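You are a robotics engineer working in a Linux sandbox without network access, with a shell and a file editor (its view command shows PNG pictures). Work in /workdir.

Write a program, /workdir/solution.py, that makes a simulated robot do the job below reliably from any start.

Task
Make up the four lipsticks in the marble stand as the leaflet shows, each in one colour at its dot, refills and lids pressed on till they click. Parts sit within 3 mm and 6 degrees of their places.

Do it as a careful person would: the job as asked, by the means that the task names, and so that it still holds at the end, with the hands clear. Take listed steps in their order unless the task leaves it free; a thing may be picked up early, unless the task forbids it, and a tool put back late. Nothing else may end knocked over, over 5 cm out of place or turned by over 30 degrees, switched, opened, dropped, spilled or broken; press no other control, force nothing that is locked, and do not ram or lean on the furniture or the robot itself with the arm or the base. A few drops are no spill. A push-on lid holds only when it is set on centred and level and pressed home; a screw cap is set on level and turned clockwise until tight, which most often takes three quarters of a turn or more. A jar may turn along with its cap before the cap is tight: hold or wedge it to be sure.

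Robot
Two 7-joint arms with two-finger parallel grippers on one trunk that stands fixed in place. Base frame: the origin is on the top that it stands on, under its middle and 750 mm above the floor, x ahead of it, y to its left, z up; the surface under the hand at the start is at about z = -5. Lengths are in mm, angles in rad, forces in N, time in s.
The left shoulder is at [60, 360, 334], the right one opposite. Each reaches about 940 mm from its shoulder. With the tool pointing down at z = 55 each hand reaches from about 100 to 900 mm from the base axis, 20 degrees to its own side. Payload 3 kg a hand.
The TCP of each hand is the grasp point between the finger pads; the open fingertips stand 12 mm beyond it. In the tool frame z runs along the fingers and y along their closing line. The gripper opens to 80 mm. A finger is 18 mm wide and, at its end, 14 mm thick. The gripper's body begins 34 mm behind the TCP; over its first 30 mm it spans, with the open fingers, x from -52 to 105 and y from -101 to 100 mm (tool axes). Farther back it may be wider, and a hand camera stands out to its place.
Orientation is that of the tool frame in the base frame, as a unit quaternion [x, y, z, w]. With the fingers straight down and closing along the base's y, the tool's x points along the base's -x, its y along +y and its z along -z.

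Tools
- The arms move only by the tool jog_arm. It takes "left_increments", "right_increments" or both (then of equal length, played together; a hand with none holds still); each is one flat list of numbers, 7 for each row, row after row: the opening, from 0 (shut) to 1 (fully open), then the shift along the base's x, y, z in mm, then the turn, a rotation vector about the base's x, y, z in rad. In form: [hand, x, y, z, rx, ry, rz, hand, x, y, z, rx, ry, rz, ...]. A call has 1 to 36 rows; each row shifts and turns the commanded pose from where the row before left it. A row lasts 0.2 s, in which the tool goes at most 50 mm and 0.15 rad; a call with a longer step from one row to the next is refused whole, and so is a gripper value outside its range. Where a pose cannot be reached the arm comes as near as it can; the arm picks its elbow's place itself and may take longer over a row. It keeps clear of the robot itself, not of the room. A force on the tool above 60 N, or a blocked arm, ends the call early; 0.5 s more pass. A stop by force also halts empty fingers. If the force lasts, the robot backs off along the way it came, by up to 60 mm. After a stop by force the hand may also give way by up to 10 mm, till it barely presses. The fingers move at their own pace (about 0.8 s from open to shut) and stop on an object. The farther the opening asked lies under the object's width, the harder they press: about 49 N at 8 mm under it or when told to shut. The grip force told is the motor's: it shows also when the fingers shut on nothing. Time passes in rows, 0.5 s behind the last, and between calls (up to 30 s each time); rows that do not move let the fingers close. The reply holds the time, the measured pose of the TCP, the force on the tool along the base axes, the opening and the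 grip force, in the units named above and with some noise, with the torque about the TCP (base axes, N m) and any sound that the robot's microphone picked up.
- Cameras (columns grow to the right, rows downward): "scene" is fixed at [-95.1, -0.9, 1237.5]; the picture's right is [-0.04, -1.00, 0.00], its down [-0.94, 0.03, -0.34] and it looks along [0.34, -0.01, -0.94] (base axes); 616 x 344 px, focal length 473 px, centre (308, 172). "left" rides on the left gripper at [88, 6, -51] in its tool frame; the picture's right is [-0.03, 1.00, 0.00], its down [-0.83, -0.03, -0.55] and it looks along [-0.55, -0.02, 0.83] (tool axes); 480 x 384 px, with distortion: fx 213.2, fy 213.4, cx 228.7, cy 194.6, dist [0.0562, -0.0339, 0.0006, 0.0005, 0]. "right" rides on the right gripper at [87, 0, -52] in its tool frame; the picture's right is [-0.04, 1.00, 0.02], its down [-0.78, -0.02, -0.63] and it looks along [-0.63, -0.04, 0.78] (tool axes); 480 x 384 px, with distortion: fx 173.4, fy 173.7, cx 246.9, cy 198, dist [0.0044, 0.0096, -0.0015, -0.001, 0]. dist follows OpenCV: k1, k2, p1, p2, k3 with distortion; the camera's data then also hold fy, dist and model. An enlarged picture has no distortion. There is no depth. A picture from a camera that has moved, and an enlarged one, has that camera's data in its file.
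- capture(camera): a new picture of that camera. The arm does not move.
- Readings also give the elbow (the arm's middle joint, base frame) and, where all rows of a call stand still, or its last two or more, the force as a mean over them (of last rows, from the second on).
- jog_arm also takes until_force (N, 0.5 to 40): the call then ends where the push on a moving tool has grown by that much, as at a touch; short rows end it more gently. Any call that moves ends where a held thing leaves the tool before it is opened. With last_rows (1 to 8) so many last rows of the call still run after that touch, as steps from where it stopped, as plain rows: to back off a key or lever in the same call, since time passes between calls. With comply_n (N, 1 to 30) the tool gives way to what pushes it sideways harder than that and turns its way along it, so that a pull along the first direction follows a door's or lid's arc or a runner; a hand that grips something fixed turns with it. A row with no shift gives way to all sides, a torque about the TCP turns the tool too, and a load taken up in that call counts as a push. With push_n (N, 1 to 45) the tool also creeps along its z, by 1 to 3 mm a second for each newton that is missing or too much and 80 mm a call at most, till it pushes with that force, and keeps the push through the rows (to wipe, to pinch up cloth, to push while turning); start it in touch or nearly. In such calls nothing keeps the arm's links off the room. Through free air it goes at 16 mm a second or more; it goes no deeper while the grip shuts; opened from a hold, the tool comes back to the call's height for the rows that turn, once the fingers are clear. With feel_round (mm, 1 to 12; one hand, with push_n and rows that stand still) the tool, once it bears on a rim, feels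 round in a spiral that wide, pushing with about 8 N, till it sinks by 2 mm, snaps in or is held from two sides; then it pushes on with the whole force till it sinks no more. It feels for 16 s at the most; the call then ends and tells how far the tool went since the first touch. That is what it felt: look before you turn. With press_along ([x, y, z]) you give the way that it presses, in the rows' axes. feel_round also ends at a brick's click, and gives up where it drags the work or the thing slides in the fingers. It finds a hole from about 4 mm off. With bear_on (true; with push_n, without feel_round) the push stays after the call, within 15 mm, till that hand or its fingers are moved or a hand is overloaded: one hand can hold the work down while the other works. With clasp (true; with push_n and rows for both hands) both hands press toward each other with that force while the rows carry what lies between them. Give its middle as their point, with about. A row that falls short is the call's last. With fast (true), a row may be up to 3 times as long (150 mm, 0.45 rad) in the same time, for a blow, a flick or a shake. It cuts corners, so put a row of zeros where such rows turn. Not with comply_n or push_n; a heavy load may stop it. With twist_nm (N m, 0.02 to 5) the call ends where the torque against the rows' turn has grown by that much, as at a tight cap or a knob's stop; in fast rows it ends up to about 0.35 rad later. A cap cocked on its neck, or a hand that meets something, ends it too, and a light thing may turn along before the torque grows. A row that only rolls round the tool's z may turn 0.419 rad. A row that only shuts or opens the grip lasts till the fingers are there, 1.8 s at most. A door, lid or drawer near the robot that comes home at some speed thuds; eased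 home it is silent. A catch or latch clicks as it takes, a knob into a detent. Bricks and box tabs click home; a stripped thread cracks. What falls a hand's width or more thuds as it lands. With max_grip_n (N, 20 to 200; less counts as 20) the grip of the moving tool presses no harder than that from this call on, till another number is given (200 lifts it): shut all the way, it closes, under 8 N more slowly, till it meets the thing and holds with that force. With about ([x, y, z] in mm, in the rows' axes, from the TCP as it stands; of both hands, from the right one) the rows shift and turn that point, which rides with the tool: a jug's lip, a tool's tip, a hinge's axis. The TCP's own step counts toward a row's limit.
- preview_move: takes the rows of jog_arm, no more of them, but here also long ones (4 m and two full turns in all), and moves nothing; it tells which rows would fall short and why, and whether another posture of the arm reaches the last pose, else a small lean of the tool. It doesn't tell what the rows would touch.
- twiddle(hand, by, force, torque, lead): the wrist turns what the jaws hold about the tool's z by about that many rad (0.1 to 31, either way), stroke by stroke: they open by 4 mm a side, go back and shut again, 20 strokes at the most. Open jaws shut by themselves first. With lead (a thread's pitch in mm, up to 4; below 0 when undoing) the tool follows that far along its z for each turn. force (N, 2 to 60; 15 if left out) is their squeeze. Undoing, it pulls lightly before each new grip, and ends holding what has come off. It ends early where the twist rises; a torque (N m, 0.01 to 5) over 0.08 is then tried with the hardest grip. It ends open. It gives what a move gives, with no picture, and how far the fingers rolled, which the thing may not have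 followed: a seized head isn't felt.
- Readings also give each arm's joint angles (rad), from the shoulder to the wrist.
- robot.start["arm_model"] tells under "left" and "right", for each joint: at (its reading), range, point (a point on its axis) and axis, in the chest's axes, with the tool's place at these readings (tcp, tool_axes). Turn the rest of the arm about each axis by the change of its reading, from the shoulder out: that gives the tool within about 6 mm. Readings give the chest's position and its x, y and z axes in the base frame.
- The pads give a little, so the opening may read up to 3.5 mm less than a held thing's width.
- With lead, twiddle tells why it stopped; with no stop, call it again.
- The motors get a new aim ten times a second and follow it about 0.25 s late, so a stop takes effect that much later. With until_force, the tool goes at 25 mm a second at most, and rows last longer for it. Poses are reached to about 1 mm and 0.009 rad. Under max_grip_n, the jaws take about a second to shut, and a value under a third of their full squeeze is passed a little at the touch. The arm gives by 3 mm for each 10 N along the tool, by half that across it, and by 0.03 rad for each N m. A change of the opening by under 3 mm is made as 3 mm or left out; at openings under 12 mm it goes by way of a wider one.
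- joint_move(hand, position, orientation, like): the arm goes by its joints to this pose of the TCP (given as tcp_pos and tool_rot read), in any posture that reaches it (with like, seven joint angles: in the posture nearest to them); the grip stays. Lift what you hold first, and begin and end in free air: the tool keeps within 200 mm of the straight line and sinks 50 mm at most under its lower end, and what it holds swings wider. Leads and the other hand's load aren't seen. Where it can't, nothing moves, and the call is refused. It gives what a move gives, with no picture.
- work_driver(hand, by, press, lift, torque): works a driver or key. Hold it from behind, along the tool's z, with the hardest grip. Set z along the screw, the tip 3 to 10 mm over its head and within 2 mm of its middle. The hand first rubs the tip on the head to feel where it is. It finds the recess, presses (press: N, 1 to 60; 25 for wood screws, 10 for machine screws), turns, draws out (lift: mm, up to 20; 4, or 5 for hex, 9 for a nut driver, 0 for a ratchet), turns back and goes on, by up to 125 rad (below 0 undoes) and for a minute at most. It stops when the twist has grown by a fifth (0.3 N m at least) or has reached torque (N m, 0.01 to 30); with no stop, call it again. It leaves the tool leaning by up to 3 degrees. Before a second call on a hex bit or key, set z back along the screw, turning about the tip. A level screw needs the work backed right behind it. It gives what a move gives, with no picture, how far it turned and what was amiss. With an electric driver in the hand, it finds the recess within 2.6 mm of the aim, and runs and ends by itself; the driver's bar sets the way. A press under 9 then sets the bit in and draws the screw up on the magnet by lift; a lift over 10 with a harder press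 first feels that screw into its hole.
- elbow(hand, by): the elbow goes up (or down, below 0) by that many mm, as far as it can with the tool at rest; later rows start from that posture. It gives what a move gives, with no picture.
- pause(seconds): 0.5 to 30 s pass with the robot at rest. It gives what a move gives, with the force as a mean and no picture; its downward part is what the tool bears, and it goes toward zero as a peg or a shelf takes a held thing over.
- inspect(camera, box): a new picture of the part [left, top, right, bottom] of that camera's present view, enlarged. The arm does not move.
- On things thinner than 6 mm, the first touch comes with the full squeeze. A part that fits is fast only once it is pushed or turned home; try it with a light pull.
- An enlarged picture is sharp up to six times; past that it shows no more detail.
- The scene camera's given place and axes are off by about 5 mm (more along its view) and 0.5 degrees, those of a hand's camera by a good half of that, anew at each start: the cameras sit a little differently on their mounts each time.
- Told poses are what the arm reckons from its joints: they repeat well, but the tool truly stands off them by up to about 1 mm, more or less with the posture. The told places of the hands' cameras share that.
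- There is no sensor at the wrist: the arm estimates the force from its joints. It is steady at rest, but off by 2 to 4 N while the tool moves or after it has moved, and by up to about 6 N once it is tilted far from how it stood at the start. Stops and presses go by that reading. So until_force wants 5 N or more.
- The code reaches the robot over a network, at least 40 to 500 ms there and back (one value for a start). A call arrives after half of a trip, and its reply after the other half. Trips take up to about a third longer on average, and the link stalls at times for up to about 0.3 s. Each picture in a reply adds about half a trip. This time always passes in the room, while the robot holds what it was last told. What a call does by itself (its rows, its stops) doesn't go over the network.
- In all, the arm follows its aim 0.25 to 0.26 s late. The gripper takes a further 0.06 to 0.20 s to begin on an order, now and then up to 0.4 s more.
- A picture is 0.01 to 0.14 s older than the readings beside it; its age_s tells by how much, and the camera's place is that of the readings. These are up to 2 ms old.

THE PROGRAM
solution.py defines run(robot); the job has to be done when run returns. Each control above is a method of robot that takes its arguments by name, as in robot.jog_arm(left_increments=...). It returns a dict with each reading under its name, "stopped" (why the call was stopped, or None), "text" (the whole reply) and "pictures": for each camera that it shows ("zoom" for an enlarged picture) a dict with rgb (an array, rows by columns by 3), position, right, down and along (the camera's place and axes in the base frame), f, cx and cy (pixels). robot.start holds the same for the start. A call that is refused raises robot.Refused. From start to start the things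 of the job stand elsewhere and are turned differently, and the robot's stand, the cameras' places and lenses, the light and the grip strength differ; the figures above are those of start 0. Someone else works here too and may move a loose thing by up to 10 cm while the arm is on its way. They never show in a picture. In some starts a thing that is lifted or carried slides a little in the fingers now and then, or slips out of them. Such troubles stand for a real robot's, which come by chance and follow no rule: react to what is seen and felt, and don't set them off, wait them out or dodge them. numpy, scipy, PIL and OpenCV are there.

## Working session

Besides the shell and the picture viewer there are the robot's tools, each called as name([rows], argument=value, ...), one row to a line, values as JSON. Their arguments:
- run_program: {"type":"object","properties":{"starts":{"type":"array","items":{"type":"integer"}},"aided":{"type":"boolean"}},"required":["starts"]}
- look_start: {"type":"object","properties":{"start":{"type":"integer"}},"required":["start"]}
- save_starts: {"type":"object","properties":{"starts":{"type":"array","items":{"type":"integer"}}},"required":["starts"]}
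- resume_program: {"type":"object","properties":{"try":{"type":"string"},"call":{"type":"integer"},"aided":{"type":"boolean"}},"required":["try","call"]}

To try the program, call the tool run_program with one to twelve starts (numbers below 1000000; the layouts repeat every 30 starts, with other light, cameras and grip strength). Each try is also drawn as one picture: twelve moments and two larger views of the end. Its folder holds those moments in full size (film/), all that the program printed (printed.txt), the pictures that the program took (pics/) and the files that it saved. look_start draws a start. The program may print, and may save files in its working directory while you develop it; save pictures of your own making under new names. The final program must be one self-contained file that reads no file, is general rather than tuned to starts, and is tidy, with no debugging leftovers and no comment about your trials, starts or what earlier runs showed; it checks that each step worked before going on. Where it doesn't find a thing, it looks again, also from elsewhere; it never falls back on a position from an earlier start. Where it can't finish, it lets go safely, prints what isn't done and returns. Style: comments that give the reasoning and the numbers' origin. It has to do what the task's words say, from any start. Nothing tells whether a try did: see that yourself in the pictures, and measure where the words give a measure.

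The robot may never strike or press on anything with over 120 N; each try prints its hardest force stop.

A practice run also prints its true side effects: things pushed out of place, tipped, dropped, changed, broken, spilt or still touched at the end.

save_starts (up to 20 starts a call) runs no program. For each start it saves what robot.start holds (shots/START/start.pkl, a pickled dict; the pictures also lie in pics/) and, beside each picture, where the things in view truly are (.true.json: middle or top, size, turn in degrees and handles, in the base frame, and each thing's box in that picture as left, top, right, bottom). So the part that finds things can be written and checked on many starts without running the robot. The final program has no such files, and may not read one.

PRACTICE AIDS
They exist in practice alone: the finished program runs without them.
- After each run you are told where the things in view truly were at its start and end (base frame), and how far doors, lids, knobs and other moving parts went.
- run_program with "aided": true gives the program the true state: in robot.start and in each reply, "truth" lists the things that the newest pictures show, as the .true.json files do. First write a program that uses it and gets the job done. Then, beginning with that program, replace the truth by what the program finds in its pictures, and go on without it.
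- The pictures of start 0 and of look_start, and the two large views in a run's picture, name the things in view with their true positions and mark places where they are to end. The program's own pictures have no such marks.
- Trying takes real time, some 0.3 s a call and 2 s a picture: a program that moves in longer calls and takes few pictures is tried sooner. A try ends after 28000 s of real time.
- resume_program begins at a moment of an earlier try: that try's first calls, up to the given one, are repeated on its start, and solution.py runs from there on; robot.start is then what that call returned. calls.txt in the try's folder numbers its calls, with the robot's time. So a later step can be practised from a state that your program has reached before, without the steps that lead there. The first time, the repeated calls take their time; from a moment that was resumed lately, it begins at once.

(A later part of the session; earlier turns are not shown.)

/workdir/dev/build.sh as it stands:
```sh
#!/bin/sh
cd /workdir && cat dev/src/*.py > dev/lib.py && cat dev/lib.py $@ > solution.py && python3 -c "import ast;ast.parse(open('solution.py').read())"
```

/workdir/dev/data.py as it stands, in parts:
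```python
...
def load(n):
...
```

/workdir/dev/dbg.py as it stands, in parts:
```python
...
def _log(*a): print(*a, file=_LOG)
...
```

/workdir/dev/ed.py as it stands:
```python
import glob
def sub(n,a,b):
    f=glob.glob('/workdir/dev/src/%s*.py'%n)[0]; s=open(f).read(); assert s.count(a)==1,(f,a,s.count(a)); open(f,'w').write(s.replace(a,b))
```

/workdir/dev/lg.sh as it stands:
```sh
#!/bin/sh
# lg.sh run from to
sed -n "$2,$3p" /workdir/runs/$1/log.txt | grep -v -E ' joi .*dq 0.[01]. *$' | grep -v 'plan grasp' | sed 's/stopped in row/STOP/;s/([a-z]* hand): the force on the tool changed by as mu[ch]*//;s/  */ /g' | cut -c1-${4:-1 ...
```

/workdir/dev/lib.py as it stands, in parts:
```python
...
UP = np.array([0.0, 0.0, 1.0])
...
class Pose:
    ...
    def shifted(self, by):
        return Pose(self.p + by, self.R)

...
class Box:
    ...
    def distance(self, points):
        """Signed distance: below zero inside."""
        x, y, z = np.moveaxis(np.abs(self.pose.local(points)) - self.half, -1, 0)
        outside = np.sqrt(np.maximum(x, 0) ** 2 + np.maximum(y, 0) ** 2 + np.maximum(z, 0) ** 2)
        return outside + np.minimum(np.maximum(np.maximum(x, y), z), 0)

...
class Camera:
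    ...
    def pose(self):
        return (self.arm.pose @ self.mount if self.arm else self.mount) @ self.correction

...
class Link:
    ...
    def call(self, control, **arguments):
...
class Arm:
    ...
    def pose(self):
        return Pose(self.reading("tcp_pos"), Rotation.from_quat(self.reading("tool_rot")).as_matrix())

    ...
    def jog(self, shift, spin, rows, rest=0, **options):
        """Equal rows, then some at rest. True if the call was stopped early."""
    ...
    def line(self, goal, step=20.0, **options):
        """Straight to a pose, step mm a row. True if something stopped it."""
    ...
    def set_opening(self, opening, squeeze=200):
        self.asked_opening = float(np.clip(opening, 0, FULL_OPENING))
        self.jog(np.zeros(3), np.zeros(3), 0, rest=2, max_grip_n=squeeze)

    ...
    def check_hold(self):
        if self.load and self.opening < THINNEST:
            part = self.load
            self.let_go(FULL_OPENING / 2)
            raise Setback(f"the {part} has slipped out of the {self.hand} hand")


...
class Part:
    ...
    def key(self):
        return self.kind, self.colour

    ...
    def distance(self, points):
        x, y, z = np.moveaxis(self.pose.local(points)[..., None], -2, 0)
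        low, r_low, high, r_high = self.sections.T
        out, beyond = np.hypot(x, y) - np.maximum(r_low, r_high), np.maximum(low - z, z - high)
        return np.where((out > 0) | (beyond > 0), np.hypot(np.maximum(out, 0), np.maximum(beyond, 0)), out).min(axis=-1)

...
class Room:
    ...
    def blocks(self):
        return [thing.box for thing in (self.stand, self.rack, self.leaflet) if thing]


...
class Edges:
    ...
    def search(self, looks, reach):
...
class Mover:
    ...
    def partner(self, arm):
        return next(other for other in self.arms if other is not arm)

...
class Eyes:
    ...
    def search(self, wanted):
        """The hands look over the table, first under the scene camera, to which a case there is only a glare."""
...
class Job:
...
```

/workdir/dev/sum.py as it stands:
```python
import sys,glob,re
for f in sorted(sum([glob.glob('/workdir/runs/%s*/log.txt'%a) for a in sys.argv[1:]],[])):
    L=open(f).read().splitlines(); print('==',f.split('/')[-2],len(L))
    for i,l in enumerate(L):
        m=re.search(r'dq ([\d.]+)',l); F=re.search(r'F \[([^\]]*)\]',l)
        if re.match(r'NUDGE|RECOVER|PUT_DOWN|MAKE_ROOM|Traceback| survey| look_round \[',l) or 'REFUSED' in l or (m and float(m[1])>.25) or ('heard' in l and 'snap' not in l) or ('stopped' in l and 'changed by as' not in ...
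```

View /workdir/runs/038_start44/film.png

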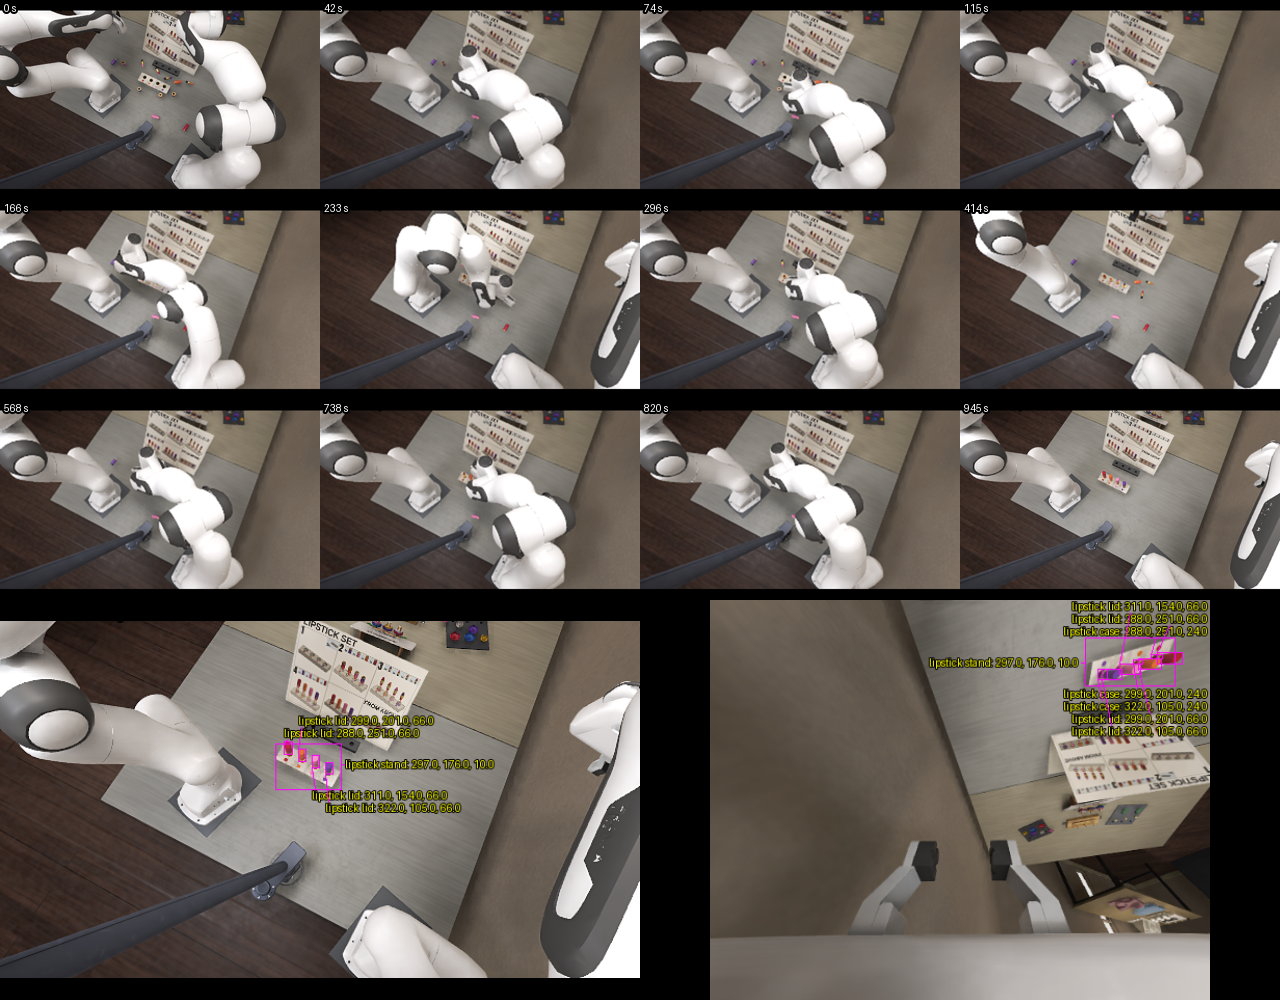

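```bash
cd /workdir/dev; cp ../solution.py good_038.py; ./lg.sh 038_start58 388 416 150;  ./lg.sh 038_start44 525 538 150
```

```text
 #262 418s jog r [407. 77.9 85.8] F [ 0.1 -0.1 -0.3] o 15.8 
HAND_OVER right
 plan handover right -> none 0.1s
PUT_DOWN right
 plan free_place right -> right cost 0.4 w 15.8 o 27.8 z [ 0. 0. -1.] x [-1. 0. -0.] 0.0s
 #264 423s jog r [438.9 140. 31.3] F [ 0.4 -1.1 0.7] o 15.8 
 #265 426s jog r [439. 140. 9.8] F [ 0.2 -0.7 1.4] o 15.5 STOP 10 
 #266 427s jog r [439. 140. 9.7] F [ 0.1 -0.7 1. ] o 27.5 
 #267 428s jog r [439.1 139.5 85.8] F [-0.6 1.3 -0.6] o 27.5 
PICK ('refill', 2)
 #268 431s jog l [400.3 324.1 619.3] F [0.4 0.4 1.3] o 26.0 
 look_closely left ('refill', 2)
 note_parts 
 
 fit pic69 pink refill sup 0.00 d [0. 0. 0.] rot [0. 0. 0.]
 look_round [439.9 140. 5.2]
 plan view [439.9 140. -2.8] (210, 280) [5.8 2.1 2.9 1. ] -> left cost 0.2 w 0.0 o 26.0 z [-0. -0. -1.] x [-0.5 -0.9 0. ] 0.0s
 note_parts 
 orange lid [323 266 20] [0. 0. 1.]; pink refill [528 166 6] [0.8 0.6 0. ]
RECOVER the pink refill is not where it was
 fit pic71 orange refill sup 0.96 d [ 0. -0.1 -0. ] rot [ 0.3 0.1 -0. ]
 #338 496s jog l [458.9 -4.7 53.8] F [-1.3 0.7 0.8] o 44.8 
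 #339 498s jog l [458.9 -4.4 11.2] F [0.9 0.3 0.6] o 44.8 
 #340 500s jog l [458.8 -4.4 11.2] F [1. 0.3 0.6] o 24.6 
 #341 501s jog l [458.8 -4.4 11.2] F [1. 0.3 0.6] o 24.6 
 #342 502s jog l [458.6 -4.4 31. ] F [ 0. -0.8 0. ] o 24.6 
 #343 504s jog l [459. -4.6 86.6] F [-0.5 0.4 0. ] o 24.6 
HAND_OVER left
 plan handover left -> none 0.1s
PUT_DOWN left
 plan free_place left -> left cost 0.5 w 24.6 o 36.6 z [ 0. 0. -1.] x [-1. 0. -0.] 0.0s
 #344 507s joi l [427.5 -49.1 86.4] F [-1.1 -0.3 -0.1] o 8.4 dq 0.34 stopped (left hand): the held thing left the tool; the commanded pose 
RECOVER the left arm was held up on its way
```

```bash
cd /workdir/dev
python3 - <<'E'
import glob,re,numpy as np
vec=lambda s:np.array(list(map(float,s.split())))
D=[];S=[]
for f in sorted(glob.glob('/workdir/runs/0[123]*/log.txt')):
    L=open(f).read().splitlines(); name=None
    for i,l in enumerate(L):
        m=re.match(r"PICK \('(\w+)', (?:np.int64\()?(\d)",l)
        if m: name='%s %s'%(("red","orange","pink","purple")[int(m[2])],m[1])
        slip='slipped' in l and l.startswith('RECOVER')
        if l.startswith('PUT_DOWN') or slip:
            if slip: j=max(k for k in range(i) if '#' in L[k] and ' o 0.0' in L[k]) if any(' o 0.0' in x for x in L[:i]) else i-1
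            else:
                j=next((k for k in range(i,min(i+14,len(L))) if 'changed by as' in L[k]),None)
                if j is None: continue
            p=vec(re.search(r'\[([^\]]*)\]',L[j])[1])
            for k in range(j,min(j+120,len(L))):
                m=re.search(name+r' \[([-\d ]*)\] \[([^\]]*)\]',L[k])
                if m: q=vec(m[1]); (S if slip else D).append((int(np.linalg.norm((q-p)[:2])),name.split()[1],int(p[2]),f[14:25].strip('/'))); break
print('put',sorted(d[0] for d in D)); print([d for d in D if d[0]>25]); print('slip',[s[:3] for s in sorted(S)])
E
```

```text
put [0, 0, 0, 0, 0, 0, 0, 0, 0, 0, 0, 1, 1, 1, 1, 1, 1, 1, 1, 1, 2, 2, 2, 2, 2, 2, 2, 2, 2, 2, 2, 2, 2, 2, 2, 3, 3, 3, 3, 3, 3, 3, 4, 4, 4, 4, 4, 4, 4, 4, 4, 4, 4, 5, 5, 5, 5, 6, 6, 6, 6, 6, 7, 8, 12, 13, 14, 14, 14, 16, 16, 16, 19, 23, 24, 24, 24, 25, 25, 25, 25, 92]
[(92, 'refill', 9, '038_start58')]
slip [(1, 'case', 90), (1, 'lid', 111), (13, 'case', 97), (21, 'refill', 88), (29, 'refill', 86), (30, 'case', 94), (30, 'lid', 85), (30, 'lid', 129), (39, 'refill', 94), (41, 'refill', 124), (48, 'lid', 345), (48, 'refill', 83), (51, 'case', 103), (65, 'lid', 107), (82, 'lid', 87), (123, 'refill', 86), (126, 'lid', 122), (156, 'lid', 95)]
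```

```bash
cd /workdir/dev; python3 - <<'E'
from ed import sub
sub('30','''    def check_hold(self):
''','''    def check_hold(self):
        if self.load and "left the tool" in self.link.readings["text"]:
            self.jog(np.zeros(3), np.zeros(3), 0, rest=2)   # empty fingers take a moment to shut
''')
E
cat > drops.py <<'E'

# ---- test harness: lets parts fall on purpose (never part of the final program)
_R = np.random.default_rng(); _D = [0]
def _drop(arm, p):
    other = _J['job'].mover.partner(arm)
    if arm.load and not other.load and _D[0] < 7 and _R.random() < p:
        _D[0] += 1; _log('DROP', arm.load, arm.pose.p); o = arm.opening
        arm.set_opening(o + 14); arm.link.call('pause', seconds=1.0)
        if arm.pose.p[2] < 150: arm.line(arm.pose.shifted(25 * UP))
        arm.set_opening(0); arm.set_opening(0)
        t = arm.link.call('capture', camera='scene').get('truth', []) + arm.link.call('capture', camera=arm.hand).get('truth', [])
        _log('DROPPED', sorted({(x['name'][9:], tuple(x['centre']), x['tilt']) for x in t if x['name'][9:] == arm.load.kind}))
        arm.check_hold()
_tp = Arm.take_posture
def _tp2(self, j):
    _tp(self, j); r = _J['job'].room
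    if self.load: _drop(self, 0.2 if min(b.distance(self.pose.p * [1, 1, 0]) for b in r.blocks()) < 40 else 0.02)
Arm.take_posture = _tp2
_pk = Job.pick
def _pk2(self, key):
    _pk(self, key)
    for a in self.arms: _drop(a, 0.25 if key[0] == 'refill' else 0.06)
Job.pick = _pk2
E
sed -i "s/r'NUDGE/r'DROP|NUDGE/" sum.py; ./build.sh dev/dbg.py dev/drops.py
```

```text
(no output)
```

run_program(starts=[0,2,11,19,21], aided=true)

```text
start 0: the program ran to its end; ended at 1464 s after 775 calls; force stops 0; side effects: none; picture: runs/039_start0/film.png
truly, at the start (base frame, mm): lipstick stand middle [320.0, -38.0, 6.0], turned -69.0 degrees; lipstick case middle [354.0, 224.0, 12.0], turned -46.0 degrees; lipstick case middle [416.0, 150.0, 12.0], turned 28.0 degrees; lipstick case middle [310.0, 134.0, 12.0], turned 16.0 degrees; lipstick case middle [352.0, -266.0, 12.0], turned 116.0 degrees; lipstick refill middle [423.0, -17.0, 28.0], turned -28.0 degrees; lipstick lid middle [496.0, 242.0, 6.0], turned 39.0 degrees; lipstick refill middle [471.0, -130.0, 3.0], turned -4.0 degrees; lipstick lid middle [428.0, -193.0, 6.0], turned -85.0 degrees; lipstick refill middle [423.0, 207.0, 3.0], turned 86.0 degrees; lipstick lid middle [247.0, -169.0, 6.0], turned 52.0 degrees; lipstick refill middle [423.0, 31.0, 28.0], turned -125.0 degrees; lipstick lid middle [286.0, -307.0, 6.0], turned 98.0 degrees; leaflet middle [620.0, -41.0, 119.0], turned -90.0 degrees; refill rack middle [423.0, 7.0, 5.0], turned -90.0 degrees
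truly, at the end (base frame, mm): lipstick stand middle [321.0, -38.0, 6.0], turned -70.0 degrees; lipstick case middle [303.0, 31.0, 20.0], turned -1.0 degrees; lipstick case middle [320.0, -13.0, 20.0], turned -44.0 degrees; lipstick case middle [336.0, -57.0, 20.0], turned -44.0 degrees; lipstick case middle [353.0, -102.0, 20.0], turned 176.0 degrees; lipstick refill middle [303.0, 31.0, 48.0], turned 89.0 degrees; lipstick lid middle [303.0, 31.0, 59.0], turned 90.0 degrees; lipstick refill middle [320.0, -13.0, 48.0], turned 14.0 degrees; lipstick lid middle [320.0, -13.0, 59.0], turned 19.0 degrees; lipstick refill middle [336.0, -57.0, 48.0], turned -166.0 degrees; lipstick lid middle [336.0, -57.0, 59.0], turned -165.0 degrees; lipstick refill middle [353.0, -102.0, 48.0], turned 10.0 degrees; lipstick lid middle [353.0, -102.0, 59.0], turned -165.0 degrees
Setback: the orange case has slipped out of the right hand.
Setback: the orange refill has slipped out of the left hand.
Setback: the red refill has slipped out of the right hand.
Setback: the orange refill has slipped out of the right hand.
Setback: the orange refill has slipped out of the right hand.
Setback: the orange refill has slipped out of the right hand.
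Setback: the orange lid has slipped out of the left hand.
All four lipsticks are made up.

start 2: the program ran to its end; ended at 1969 s after 1291 calls; force stops 0; side effects: none; picture: runs/039_start2/film.png
truly, at the start (base frame, mm): lipstick stand middle [325.0, 19.0, 11.0], turned -86.0 degrees; lipstick case middle [152.0, 12.0, 17.0], turned 166.0 degrees; lipstick case middle [276.0, 176.0, 17.0], turned 82.0 degrees; lipstick case middle [176.0, -37.0, 17.0], turned -86.0 degrees; lipstick case middle [116.0, 155.0, 17.0], turned 125.0 degrees; lipstick refill middle [380.0, 79.0, 8.0], turned -94.0 degrees; lipstick lid middle [464.0, -202.0, 11.0], turned -3.0 degrees; lipstick refill middle [413.0, -35.0, 8.0], turned -60.0 degrees; lipstick lid middle [355.0, -132.0, 11.0], turned 110.0 degrees; lipstick refill middle [398.0, 240.0, 8.0], turned -165.0 degrees; lipstick lid middle [232.0, -140.0, 11.0], turned 121.0 degrees; lipstick refill middle [451.0, 31.0, 34.0], turned 103.0 degrees; lipstick lid middle [337.0, -208.0, 11.0], turned -69.0 degrees; leaflet middle [586.0, 70.0, 138.0], turned -81.0 degrees; refill rack middle [448.0, 56.0, 9.0], turned -82.0 degrees
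truly, at the end (base frame, mm): lipstick stand middle [325.0, 17.0, 11.0], turned -86.0 degrees; lipstick case middle [329.0, 93.0, 25.0], turned 120.0 degrees; lipstick case middle [332.0, 42.0, 25.0], turned 21.0 degrees; lipstick case middle [339.0, -58.0, 25.0], turned 180.0 degrees; lipstick lid middle [329.0, 93.0, 68.0], turned -112.0 degrees; lipstick lid middle [332.0, 42.0, 68.0], turned 18.0 degrees; lipstick lid middle [335.0, -8.0, 68.0], turned -124.0 degrees; lipstick lid middle [339.0, -58.0, 68.0], turned -165.0 degrees
Setback: the purple case has slipped out of the right hand.
Setback: the pink refill has slipped out of the left hand.
Setback: the red refill has slipped out of the left hand.
Setback: the red refill has slipped out of the left hand.
Setback: the pink lid has slipped out of the left hand.
Setback: the red lid has slipped out of the left hand.
Setback: no grip leads on.
Setback: no grip leads on.
Setback: no grip leads on.
Setback: the red lid has slipped out of the left hand.
All four lipsticks are made up.

start 11: the program ran to its end; ended at 1649 s after 1017 calls; force stops 0; side effects: none; picture: runs/039_start11/film.png
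truly, at the start (base frame, mm): lipstick stand middle [310.0, 36.0, 7.0], turned -85.0 degrees; lipstick case middle [237.0, 274.0, 13.0], turned -86.0 degrees; lipstick case middle [285.0, -190.0, 13.0], turned 27.0 degrees; lipstick case middle [380.0, 160.0, 13.0], turned -57.0 degrees; lipstick case middle [214.0, -135.0, 13.0], turned -5.0 degrees; lipstick refill middle [475.0, 1.0, 29.0], turned 140.0 degrees; lipstick lid middle [309.0, -327.0, 7.0], turned -150.0 degrees; lipstick refill middle [416.0, -41.0, 4.0], turned -12.0 degrees; lipstick lid middle [390.0, -178.0, 7.0], turned -158.0 degrees; lipstick refill middle [445.0, 174.0, 4.0], turned -105.0 degrees; lipstick lid middle [460.0, 125.0, 7.0], turned 95.0 degrees; lipstick refill middle [474.0, -46.0, 29.0], turned -180.0 degrees; lipstick lid middle [577.0, 270.0, 7.0], turned 113.0 degrees; leaflet middle [627.0, -42.0, 131.0], turned -100.0 degrees; refill rack middle [474.0, -22.0, 5.0], turned -91.0 degrees
truly, at the end (base frame, mm): lipstick stand middle [310.0, 36.0, 7.0], turned -84.0 degrees; lipstick case middle [310.0, 108.0, 21.0], turned 94.0 degrees; lipstick case middle [315.0, 60.0, 21.0], turned 42.0 degrees; lipstick case middle [320.0, 13.0, 21.0], turned -102.0 degrees; lipstick case middle [325.0, -34.0, 21.0], turned 55.0 degrees; lipstick lid middle [310.0, 108.0, 61.0], turned 75.0 degrees; lipstick refill middle [315.0, 60.0, 50.0], turned -41.0 degrees; lipstick lid middle [315.0, 60.0, 61.0], turned 31.0 degrees; lipstick refill middle [320.0, 13.0, 50.0], turned 162.0 degrees; lipstick lid middle [320.0, 13.0, 61.0], turned -134.0 degrees; lipstick refill middle [325.0, -34.0, 50.0], turned -119.0 degrees; lipstick lid middle [325.0, -34.0, 61.0], turned -30.0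 degrees
Setback: the red case has slipped out of the right hand.
Setback: the orange refill has slipped out of the right hand.
Setback: the orange refill has slipped out of the right hand.
Setback: the pink refill has slipped out of the left hand.
Setback: the pink refill is not where it was.
Setback: the pink refill is not where it was.
Setback: the stand has been moved.
Setback: the red refill has slipped out of the right hand.
Setback: the orange refill has slipped out of the right hand.
Setback: the red refill has slipped out of the right hand.
All four lipsticks are made up.

start 19: the program ran to its end; ended at 1016 s after 647 calls; force stops 0; side effects: none; picture: runs/039_start19/film.png
truly, at the start (base frame, mm): lipstick stand middle [339.0, 16.0, 2.0], turned -116.0 degrees; lipstick case middle [431.0, 286.0, 8.0], turned 167.0 degrees; lipstick case middle [240.0, 110.0, 8.0], turned -75.0 degrees; lipstick case middle [407.0, 164.0, 8.0], turned 151.0 degrees; lipstick case middle [232.0, -36.0, 8.0], turned -81.0 degrees; lipstick refill middle [455.0, 107.0, 24.0], turned -40.0 degrees; lipstick lid middle [338.0, -293.0, 2.0], turned -59.0 degrees; lipstick refill middle [411.0, -67.0, -1.0], turned -72.0 degrees; lipstick lid middle [404.0, -189.0, 2.0], turned 103.0 degrees; lipstick refill middle [469.0, 153.0, 24.0], turned -7.0 degrees; lipstick lid middle [237.0, -152.0, 2.0], turned -102.0 degrees; lipstick refill middle [482.0, 199.0, 24.0], turned 7.0 degrees; lipstick lid middle [237.0, -233.0, 2.0], turned 104.0 degrees; leaflet middle [599.0, -21.0, 130.0], turned -102.0 degrees; refill rack middle [462.0, 130.0, 0.0], turned -107.0 degrees; small petal ring middle [868.0, -379.0, 12.0], turned 123.0 degrees
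truly, at the end (base frame, mm): lipstick stand middle [340.0, 10.0, 2.0], turned -118.0 degrees; lipstick case middle [381.0, 71.0, 16.0], turned -59.0 degrees; lipstick case middle [358.0, 28.0, 16.0], turned -133.0 degrees; lipstick case middle [337.0, -14.0, 16.0], turned -26.0 degrees; lipstick case middle [314.0, -57.0, 16.0], turned -22.0 degrees; lipstick refill middle [381.0, 71.0, 45.0], turned 46.0 degrees; lipstick lid middle [381.0, 71.0, 56.0], turned 169.0 degrees; lipstick refill middle [358.0, 28.0, 45.0], turned -175.0 degrees; lipstick lid middle [358.0, 28.0, 56.0], turned 101.0 degrees; lipstick lid middle [337.0, -14.0, 56.0], turned 150.0 degrees; lipstick refill middle [314.0, -57.0, 45.0], turned 29.0 degrees; lipstick lid middle [314.0, -57.0, 58.0], turned -165.0 degrees
Setback: the right hand did not get hold of the pink case.
Setback: the orange case has slipped out of the right hand.
Setback: the red case has slipped out of the right hand.
Setback: the red refill has slipped out of the right hand.
Setback: the red refill has slipped out of the right hand.
Setback: the purple refill has slipped out of the left hand.
Setback: the orange refill has slipped out of the right hand.
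Setback: the orange refill has slipped out of the right hand.
All four lipsticks are made up.

start 21: the program ran to its end; ended at 1168 s after 783 calls; force stops 0; side effects: none; picture: runs/039_start21/film.png
truly, at the start (base frame, mm): lipstick stand middle [309.0, 71.0, 8.0], turned 174.0 degrees; lipstick case middle [257.0, -19.0, 13.0], turned -147.0 degrees; lipstick case middle [358.0, 1.0, 13.0], turned -88.0 degrees; lipstick case middle [378.0, 269.0, 13.0], turned -143.0 degrees; lipstick case middle [473.0, 172.0, 13.0], turned -63.0 degrees; lipstick refill middle [482.0, 3.0, 29.0], turned 163.0 degrees; lipstick lid middle [317.0, 161.0, 7.0], turned 5.0 degrees; lipstick refill middle [327.0, -82.0, 5.0], turned -130.0 degrees; lipstick lid middle [418.0, -155.0, 7.0], turned -62.0 degrees; lipstick refill middle [491.0, 49.0, 29.0], turned -39.0 degrees; lipstick lid middle [406.0, 149.0, 7.0], turned -49.0 degrees; lipstick refill middle [499.0, 95.0, 29.0], turned 157.0 degrees; lipstick lid middle [243.0, -281.0, 7.0], turned 97.0 degrees; leaflet middle [610.0, -63.0, 133.0], turned -99.0 degrees; refill rack middle [487.0, 26.0, 6.0], turned -100.0 degrees
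truly, at the end (base frame, mm): lipstick stand middle [309.0, 71.0, 8.0], turned 174.0 degrees; lipstick case middle [378.0, 55.0, 21.0], turned 34.0 degrees; lipstick case middle [332.0, 60.0, 21.0], turned -118.0 degrees; lipstick case middle [285.0, 65.0, 21.0], turned 35.0 degrees; lipstick case middle [239.0, 71.0, 21.0], turned -109.0 degrees; lipstick lid middle [378.0, 55.0, 60.0], turned 146.0 degrees; lipstick lid middle [332.0, 60.0, 60.0], turned 28.0 degrees; lipstick lid middle [285.0, 65.0, 60.0], turned 158.0 degrees; lipstick lid middle [239.0, 71.0, 60.0], turned 89.0 degrees
Setback: the red refill has slipped out of the right hand.
Setback: the pink refill has slipped out of the right hand.
Setback: the red lid has slipped out of the left hand.
All four lipsticks are made up.
```

```bash
cd /workdir/dev; python3 sum.py 039 | grep -v -E "survey|slipped|dq 0" | cut -c1-190
```

```text
== 039_start0 1128
141 DROP orange case [318.7 -14.1  87.3]
146 DROPPED [('case', (320.0, -13.0, 20.0), 0), ('case', (335.0, -57.0, 20.0), 0), ('case', (352.0, -102.0, 20.0), 0), ('case', (354.0, 224.0, 12.0), 0)]
243 PUT_DOWN right
285 DROP orange refill [357.7 -26.5 125.5]
290 DROPPED [('refill', (378.0, -76.0, 3.0), 90), ('refill', (423.0, -17.0, 28.0), 0), ('refill', (423.0, 31.0, 28.0), 0), ('refill', (423.0, 207.0, 3.0), 90)]
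378 DROP red refill [303.5  30.9 118.2]
383 DROPPED [('refill', (303.0, 31.0, 50.0), 0), ('refill', (336.0, -57.0, 48.0), 0), ('refill', (378.0, -76.0, 3.0), 90), ('refill', (423.0, 31.0, 28.0), 0)]
495 MAKE_ROOM ('refill', 1)
496 NUDGE ('refill', 1)
551 DROP orange refill [332.8 -83.2 128.8]
552    #380 692s jog r [332.8 -83.3 128.7] F [ 1.2 -1.   0.1] o 29.4   heard: thud
556 DROPPED [('refill', (303.0, 31.0, 48.0), 0), ('refill', (336.0, -57.0, 48.0), 0), ('refill', (352.0, -101.0, 48.0), 0), ('refill', (395.0, -84.0, 3.0), 90)]
585 PUT_DOWN left
631 DROP orange refill [319.9 -12.3 118.4]
636 DROPPED [('refill', (303.0, 31.0, 48.0), 0), ('refill', (314.0, -50.0, 26.0), 90), ('refill', (336.0, -57.0, 48.0), 0), ('refill', (352.0, -101.0, 48.0), 0)]
662 PUT_DOWN left
704 DROP orange refill [319.5 -12.6 248.8]
705    #506 944s jog r [319.5 -12.6 248.5] F [0.9 0.3 0.7] o 29.2   heard: thud
708 DROPPED [('refill', (303.0, 31.0, 48.0), 0), ('refill', (319.0, -13.0, 50.0), 0), ('refill', (336.0, -57.0, 48.0), 0), ('refill', (352.0, -101.0, 48.0), 0)]
834 DROP orange lid [343.6 -31.5 155. ]
835    #583 1085s jog l [343.5 -31.6 154.9] F [ 1.3 -1.6 -0.6] o 35.4   heard: thud
838 DROPPED [('lid', (247.0, -169.0, 6.0), 90), ('lid', (286.0, -307.0, 6.0), 90), ('lid', (386.0, 49.0, 6.0), 90)]
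1070 PUT_DOWN right
== 039_start11 1453
181 DROP red case [311.  107.7 137.7]
186 DROPPED [('case', (311.0, 108.0, 21.0), 0), ('case', (315.0, 60.0, 21.0), 0), ('case', (320.0, 13.0, 21.0), 0), ('case', (324.0, -35.0, 21.0), 0)]
254 DROP orange refill [448.7 -90.5 130.5]
255    #175 258s jog r [448.6 -90.5 130.4] F [-3.1  0.5 -2.6] o 25.8   heard: thud
259 DROPPED [('refill', (279.0, -68.0, 4.0), 90), ('refill', (445.0, 174.0, 4.0), 90), ('refill', (474.0, -46.0, 29.0), 0), ('refill', (475.0, 1.0, 29.0), 0)]
312 DROP orange refill [336.   62.2 142.8]
313    #226 336s jog r [336.1  62.1 142.5] F [-0.9 -0.1 -2.9] o 30.0   heard: thud
317 DROPPED [('refill', (366.0, 65.0, 4.0), 90), ('refill', (445.0, 174.0, 4.0), 90), ('refill', (474.0, -46.0, 29.0), 0), ('refill', (475.0, 1.0, 29.0), 0)]
366 DROP pink refill [382.1  71.8 117.5]
371 DROPPED [('refill', (348.0, 57.0, 4.0), 90), ('refill', (362.0, 102.0, 4.0), 90), ('refill', (474.0, -46.0, 29.0), 0), ('refill', (475.0, 1.0, 29.0), 0)]
413  look_round [354.9  64.9  26.8]
418 RECOVER the pink refill is not where it was
751  look_round [351.5  65.5  26.8]
759 RECOVER the pink refill is not where it was
814 RECOVER the stand has been moved
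859 DROP red refill [308.9 108.  119.5]
864 DROPPED [('refill', (170.0, 154.0, 4.0), 90), ('refill', (325.0, -35.0, 50.0), 0), ('refill', (348.0, 57.0, 4.0), 90), ('refill', (362.0, 102.0, 4.0), 90)]
894 PUT_DOWN right
915 DROP orange refill [357.2 203.1  83.4]
920 DROPPED [('refill', (170.0, 154.0, 4.0), 90), ('refill', (325.0, -35.0, 50.0), 0), ('refill', (348.0, 57.0, 4.0), 90), ('refill', (350.0, 206.0, 4.0), 90)]
954 DROP red refill [368.5  50.1 140.5]
955    #666 1139s jog r [369.   49.5 139.7] F [-0.8 -1.4 -2. ] o 25.6   heard: thud
959 DROPPED [('refill', (325.0, -35.0, 50.0), 0), ('refill', (348.0, 57.0, 4.0), 90), ('refill', (350.0, 206.0, 4.0), 90), ('refill', (438.0, 170.0, 4.0), 90)]
1045 PUT_DOWN left
1126 PUT_DOWN right
== 039_start19 976
101 RECOVER the right hand did not get hold of the pink case
161 DROP orange case [239.5 109.6  98.2]
166 DROPPED [('case', (239.0, 109.0, 8.0), 0), ('case', (314.0, -51.0, 16.0), 0), ('case', (336.0, -9.0, 16.0), 0), ('case', (431.0, 286.0, 8.0), 0)]
230 DROP red case [377.5  77.8  83.5]
235 DROPPED [('case', (314.0, -51.0, 16.0), 0), ('case', (336.0, -9.0, 16.0), 0), ('case', (357.0, 35.0, 16.0), 0), ('case', (378.0, 78.0, 16.0), 0)]
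268    #182 294s jog r [379.1  73.2  31.5] F [-0.1  1.  -0.2] o 21.1  stopped in row 5 (right hand): it sank and bears again, or is held fro
299 DROP red refill [380.   73.1  88.9]
304 DROPPED [('refill', (380.0, 73.0, 46.0), 0), ('refill', (411.0, -67.0, -1.0), 90), ('refill', (469.0, 153.0, 24.0), 0), ('refill', (482.0, 199.0, 24.0), 0)]
334 DROP red refill [381.   73.3  89.1]
339 DROPPED [('refill', (380.0, 73.0, 46.0), 0), ('refill', (411.0, -67.0, -1.0), 90), ('refill', (469.0, 153.0, 24.0), 0), ('refill', (482.0, 199.0, 24.0), 0)]
484 DROP purple refill [481.9 199.3 104.2]
489 DROPPED [('refill', (336.0, -12.0, 45.0), 0), ('refill', (380.0, 73.0, 45.0), 0), ('refill', (411.0, -67.0, -1.0), 90), ('refill', (482.0, 199.0, 24.0), 0)]
563 DROP orange refill [411.3 -67.1  78.7]
568 DROPPED [('refill', (314.0, -54.0, 45.0), 0), ('refill', (336.0, -12.0, 45.0), 0), ('refill', (380.0, 73.0, 45.0), 0), ('refill', (435.0, -110.0, -1.0), 90)]
602 DROP orange refill [421.5 -90.1  82.4]
607 DROPPED [('refill', (314.0, -54.0, 45.0), 0), ('refill', (336.0, -12.0, 45.0), 0), ('refill', (380.0, 73.0, 45.0), 0), ('refill', (415.0, -68.0, -1.0), 90)]
676    #447 695s jog r [361.8  26.6  52.5] F [ 0.1  1.9 -0.8] o 15.6  stopped in row 5 (right hand): it sank and bears again, or is held fro
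901 PUT_DOWN left
== 039_start2 1889
246 DROP purple case [340.6 -56.6  94. ]
251 DROPPED [('case', (328.0, 95.0, 25.0), 0), ('case', (331.0, 44.0, 25.0), 0), ('case', (335.0, -6.0, 25.0), 0), ('case', (339.0, -56.0, 25.0), 0)]
335 DROP pink refill [334.5  -6.6 150.7]
339 DROPPED [('refill', (335.0, -6.0, 57.0), 0), ('refill', (380.0, 79.0, 8.0), 90), ('refill', (413.0, -35.0, 8.0), 90), ('refill', (451.0, 31.0, 34.0), 0)]
755 DROP red refill [381.   79.4  87.3]
760 DROPPED [('refill', (335.0, -8.0, 56.0), 0), ('refill', (338.0, -57.0, 56.0), 0), ('refill', (383.0, 135.0, 8.0), 90), ('refill', (413.0, -35.0, 8.0), 90)]
788 DROP red refill [384.3 159.9  90.9]
793 DROPPED [('refill', (335.0, -8.0, 56.0), 0), ('refill', (338.0, -57.0, 56.0), 0), ('refill', (392.0, 184.0, 8.0), 90), ('refill', (413.0, -35.0, 8.0), 90)]
822 PUT_DOWN right
872    #616 970s jog l [332.4  41.8  63.5] F [-3.4  1.1  5. ] o 16.3  stopped in row 5 (left hand): it sank and bears again, or is held from heard: snap
906 PUT_DOWN right
995 PUT_DOWN left
1091 DROP pink lid [372.  -56.4 142.2]
1092    #755 1187s jog l [371.9 -56.5 142.2] F [-2.  -0.8  0.1] o 35.6   heard: thud
1096 DROPPED [('lid', (332.0, 42.0, 68.0), 0), ('lid', (337.0, -208.0, 11.0), 90), ('lid', (403.0, 72.0, 11.0), 90), ('lid', (464.0, -202.0, 11.0), 90)]
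1192 DROP red lid [ 479.8 -202.5   87.1]
1197 DROPPED []
1377 PUT_DOWN left
1401 PUT_DOWN left
1425 PUT_DOWN left
1449 PUT_DOWN left
1456 RECOVER no grip leads on
1476 PUT_DOWN left
1500 PUT_DOWN left
1524 PUT_DOWN left
1548 PUT_DOWN left
1555 RECOVER no grip leads on
1580 PUT_DOWN right
1667 PUT_DOWN left
1691 PUT_DOWN left
1715 PUT_DOWN left
1739 PUT_DOWN left
1746 RECOVER no grip leads on
1765 PUT_DOWN left
1787 DROP red lid [ 420.6 -240.6  122.1]
1792 DROPPED [('lid', (332.0, 42.0, 68.0), 0), ('lid', (335.0, -8.0, 68.0), 0), ('lid', (339.0, -58.0, 68.0), 0), ('lid', (417.0, -162.0, 11.0), 90)]
== 039_start21 1155
372 DROP red refill [482.9   2.7 108.9]
377 DROPPED [('refill', (331.0, 60.0, 49.0), 0), ('refill', (482.0, 3.0, 29.0), 0), ('refill', (491.0, 49.0, 29.0), 0), ('refill', (499.0, 95.0, 29.0), 0)]
451 DROP pink refill [286.1  64.7 117.9]
456 DROPPED [('refill', (285.0, 65.0, 50.0), 0), ('refill', (331.0, 60.0, 49.0), 0), ('refill', (378.0, 56.0, 49.0), 0), ('refill', (499.0, 95.0, 29.0), 0)]
765 PUT_DOWN right
813 DROP red lid [378.   56.4 136.9]
818 DROPPED [('lid', (239.0, 71.0, 60.0), 0), ('lid', (285.0, 65.0, 60.0), 0), ('lid', (332.0, 60.0, 60.0), 0), ('lid', (378.0, 56.0, 61.0), 0)]
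```

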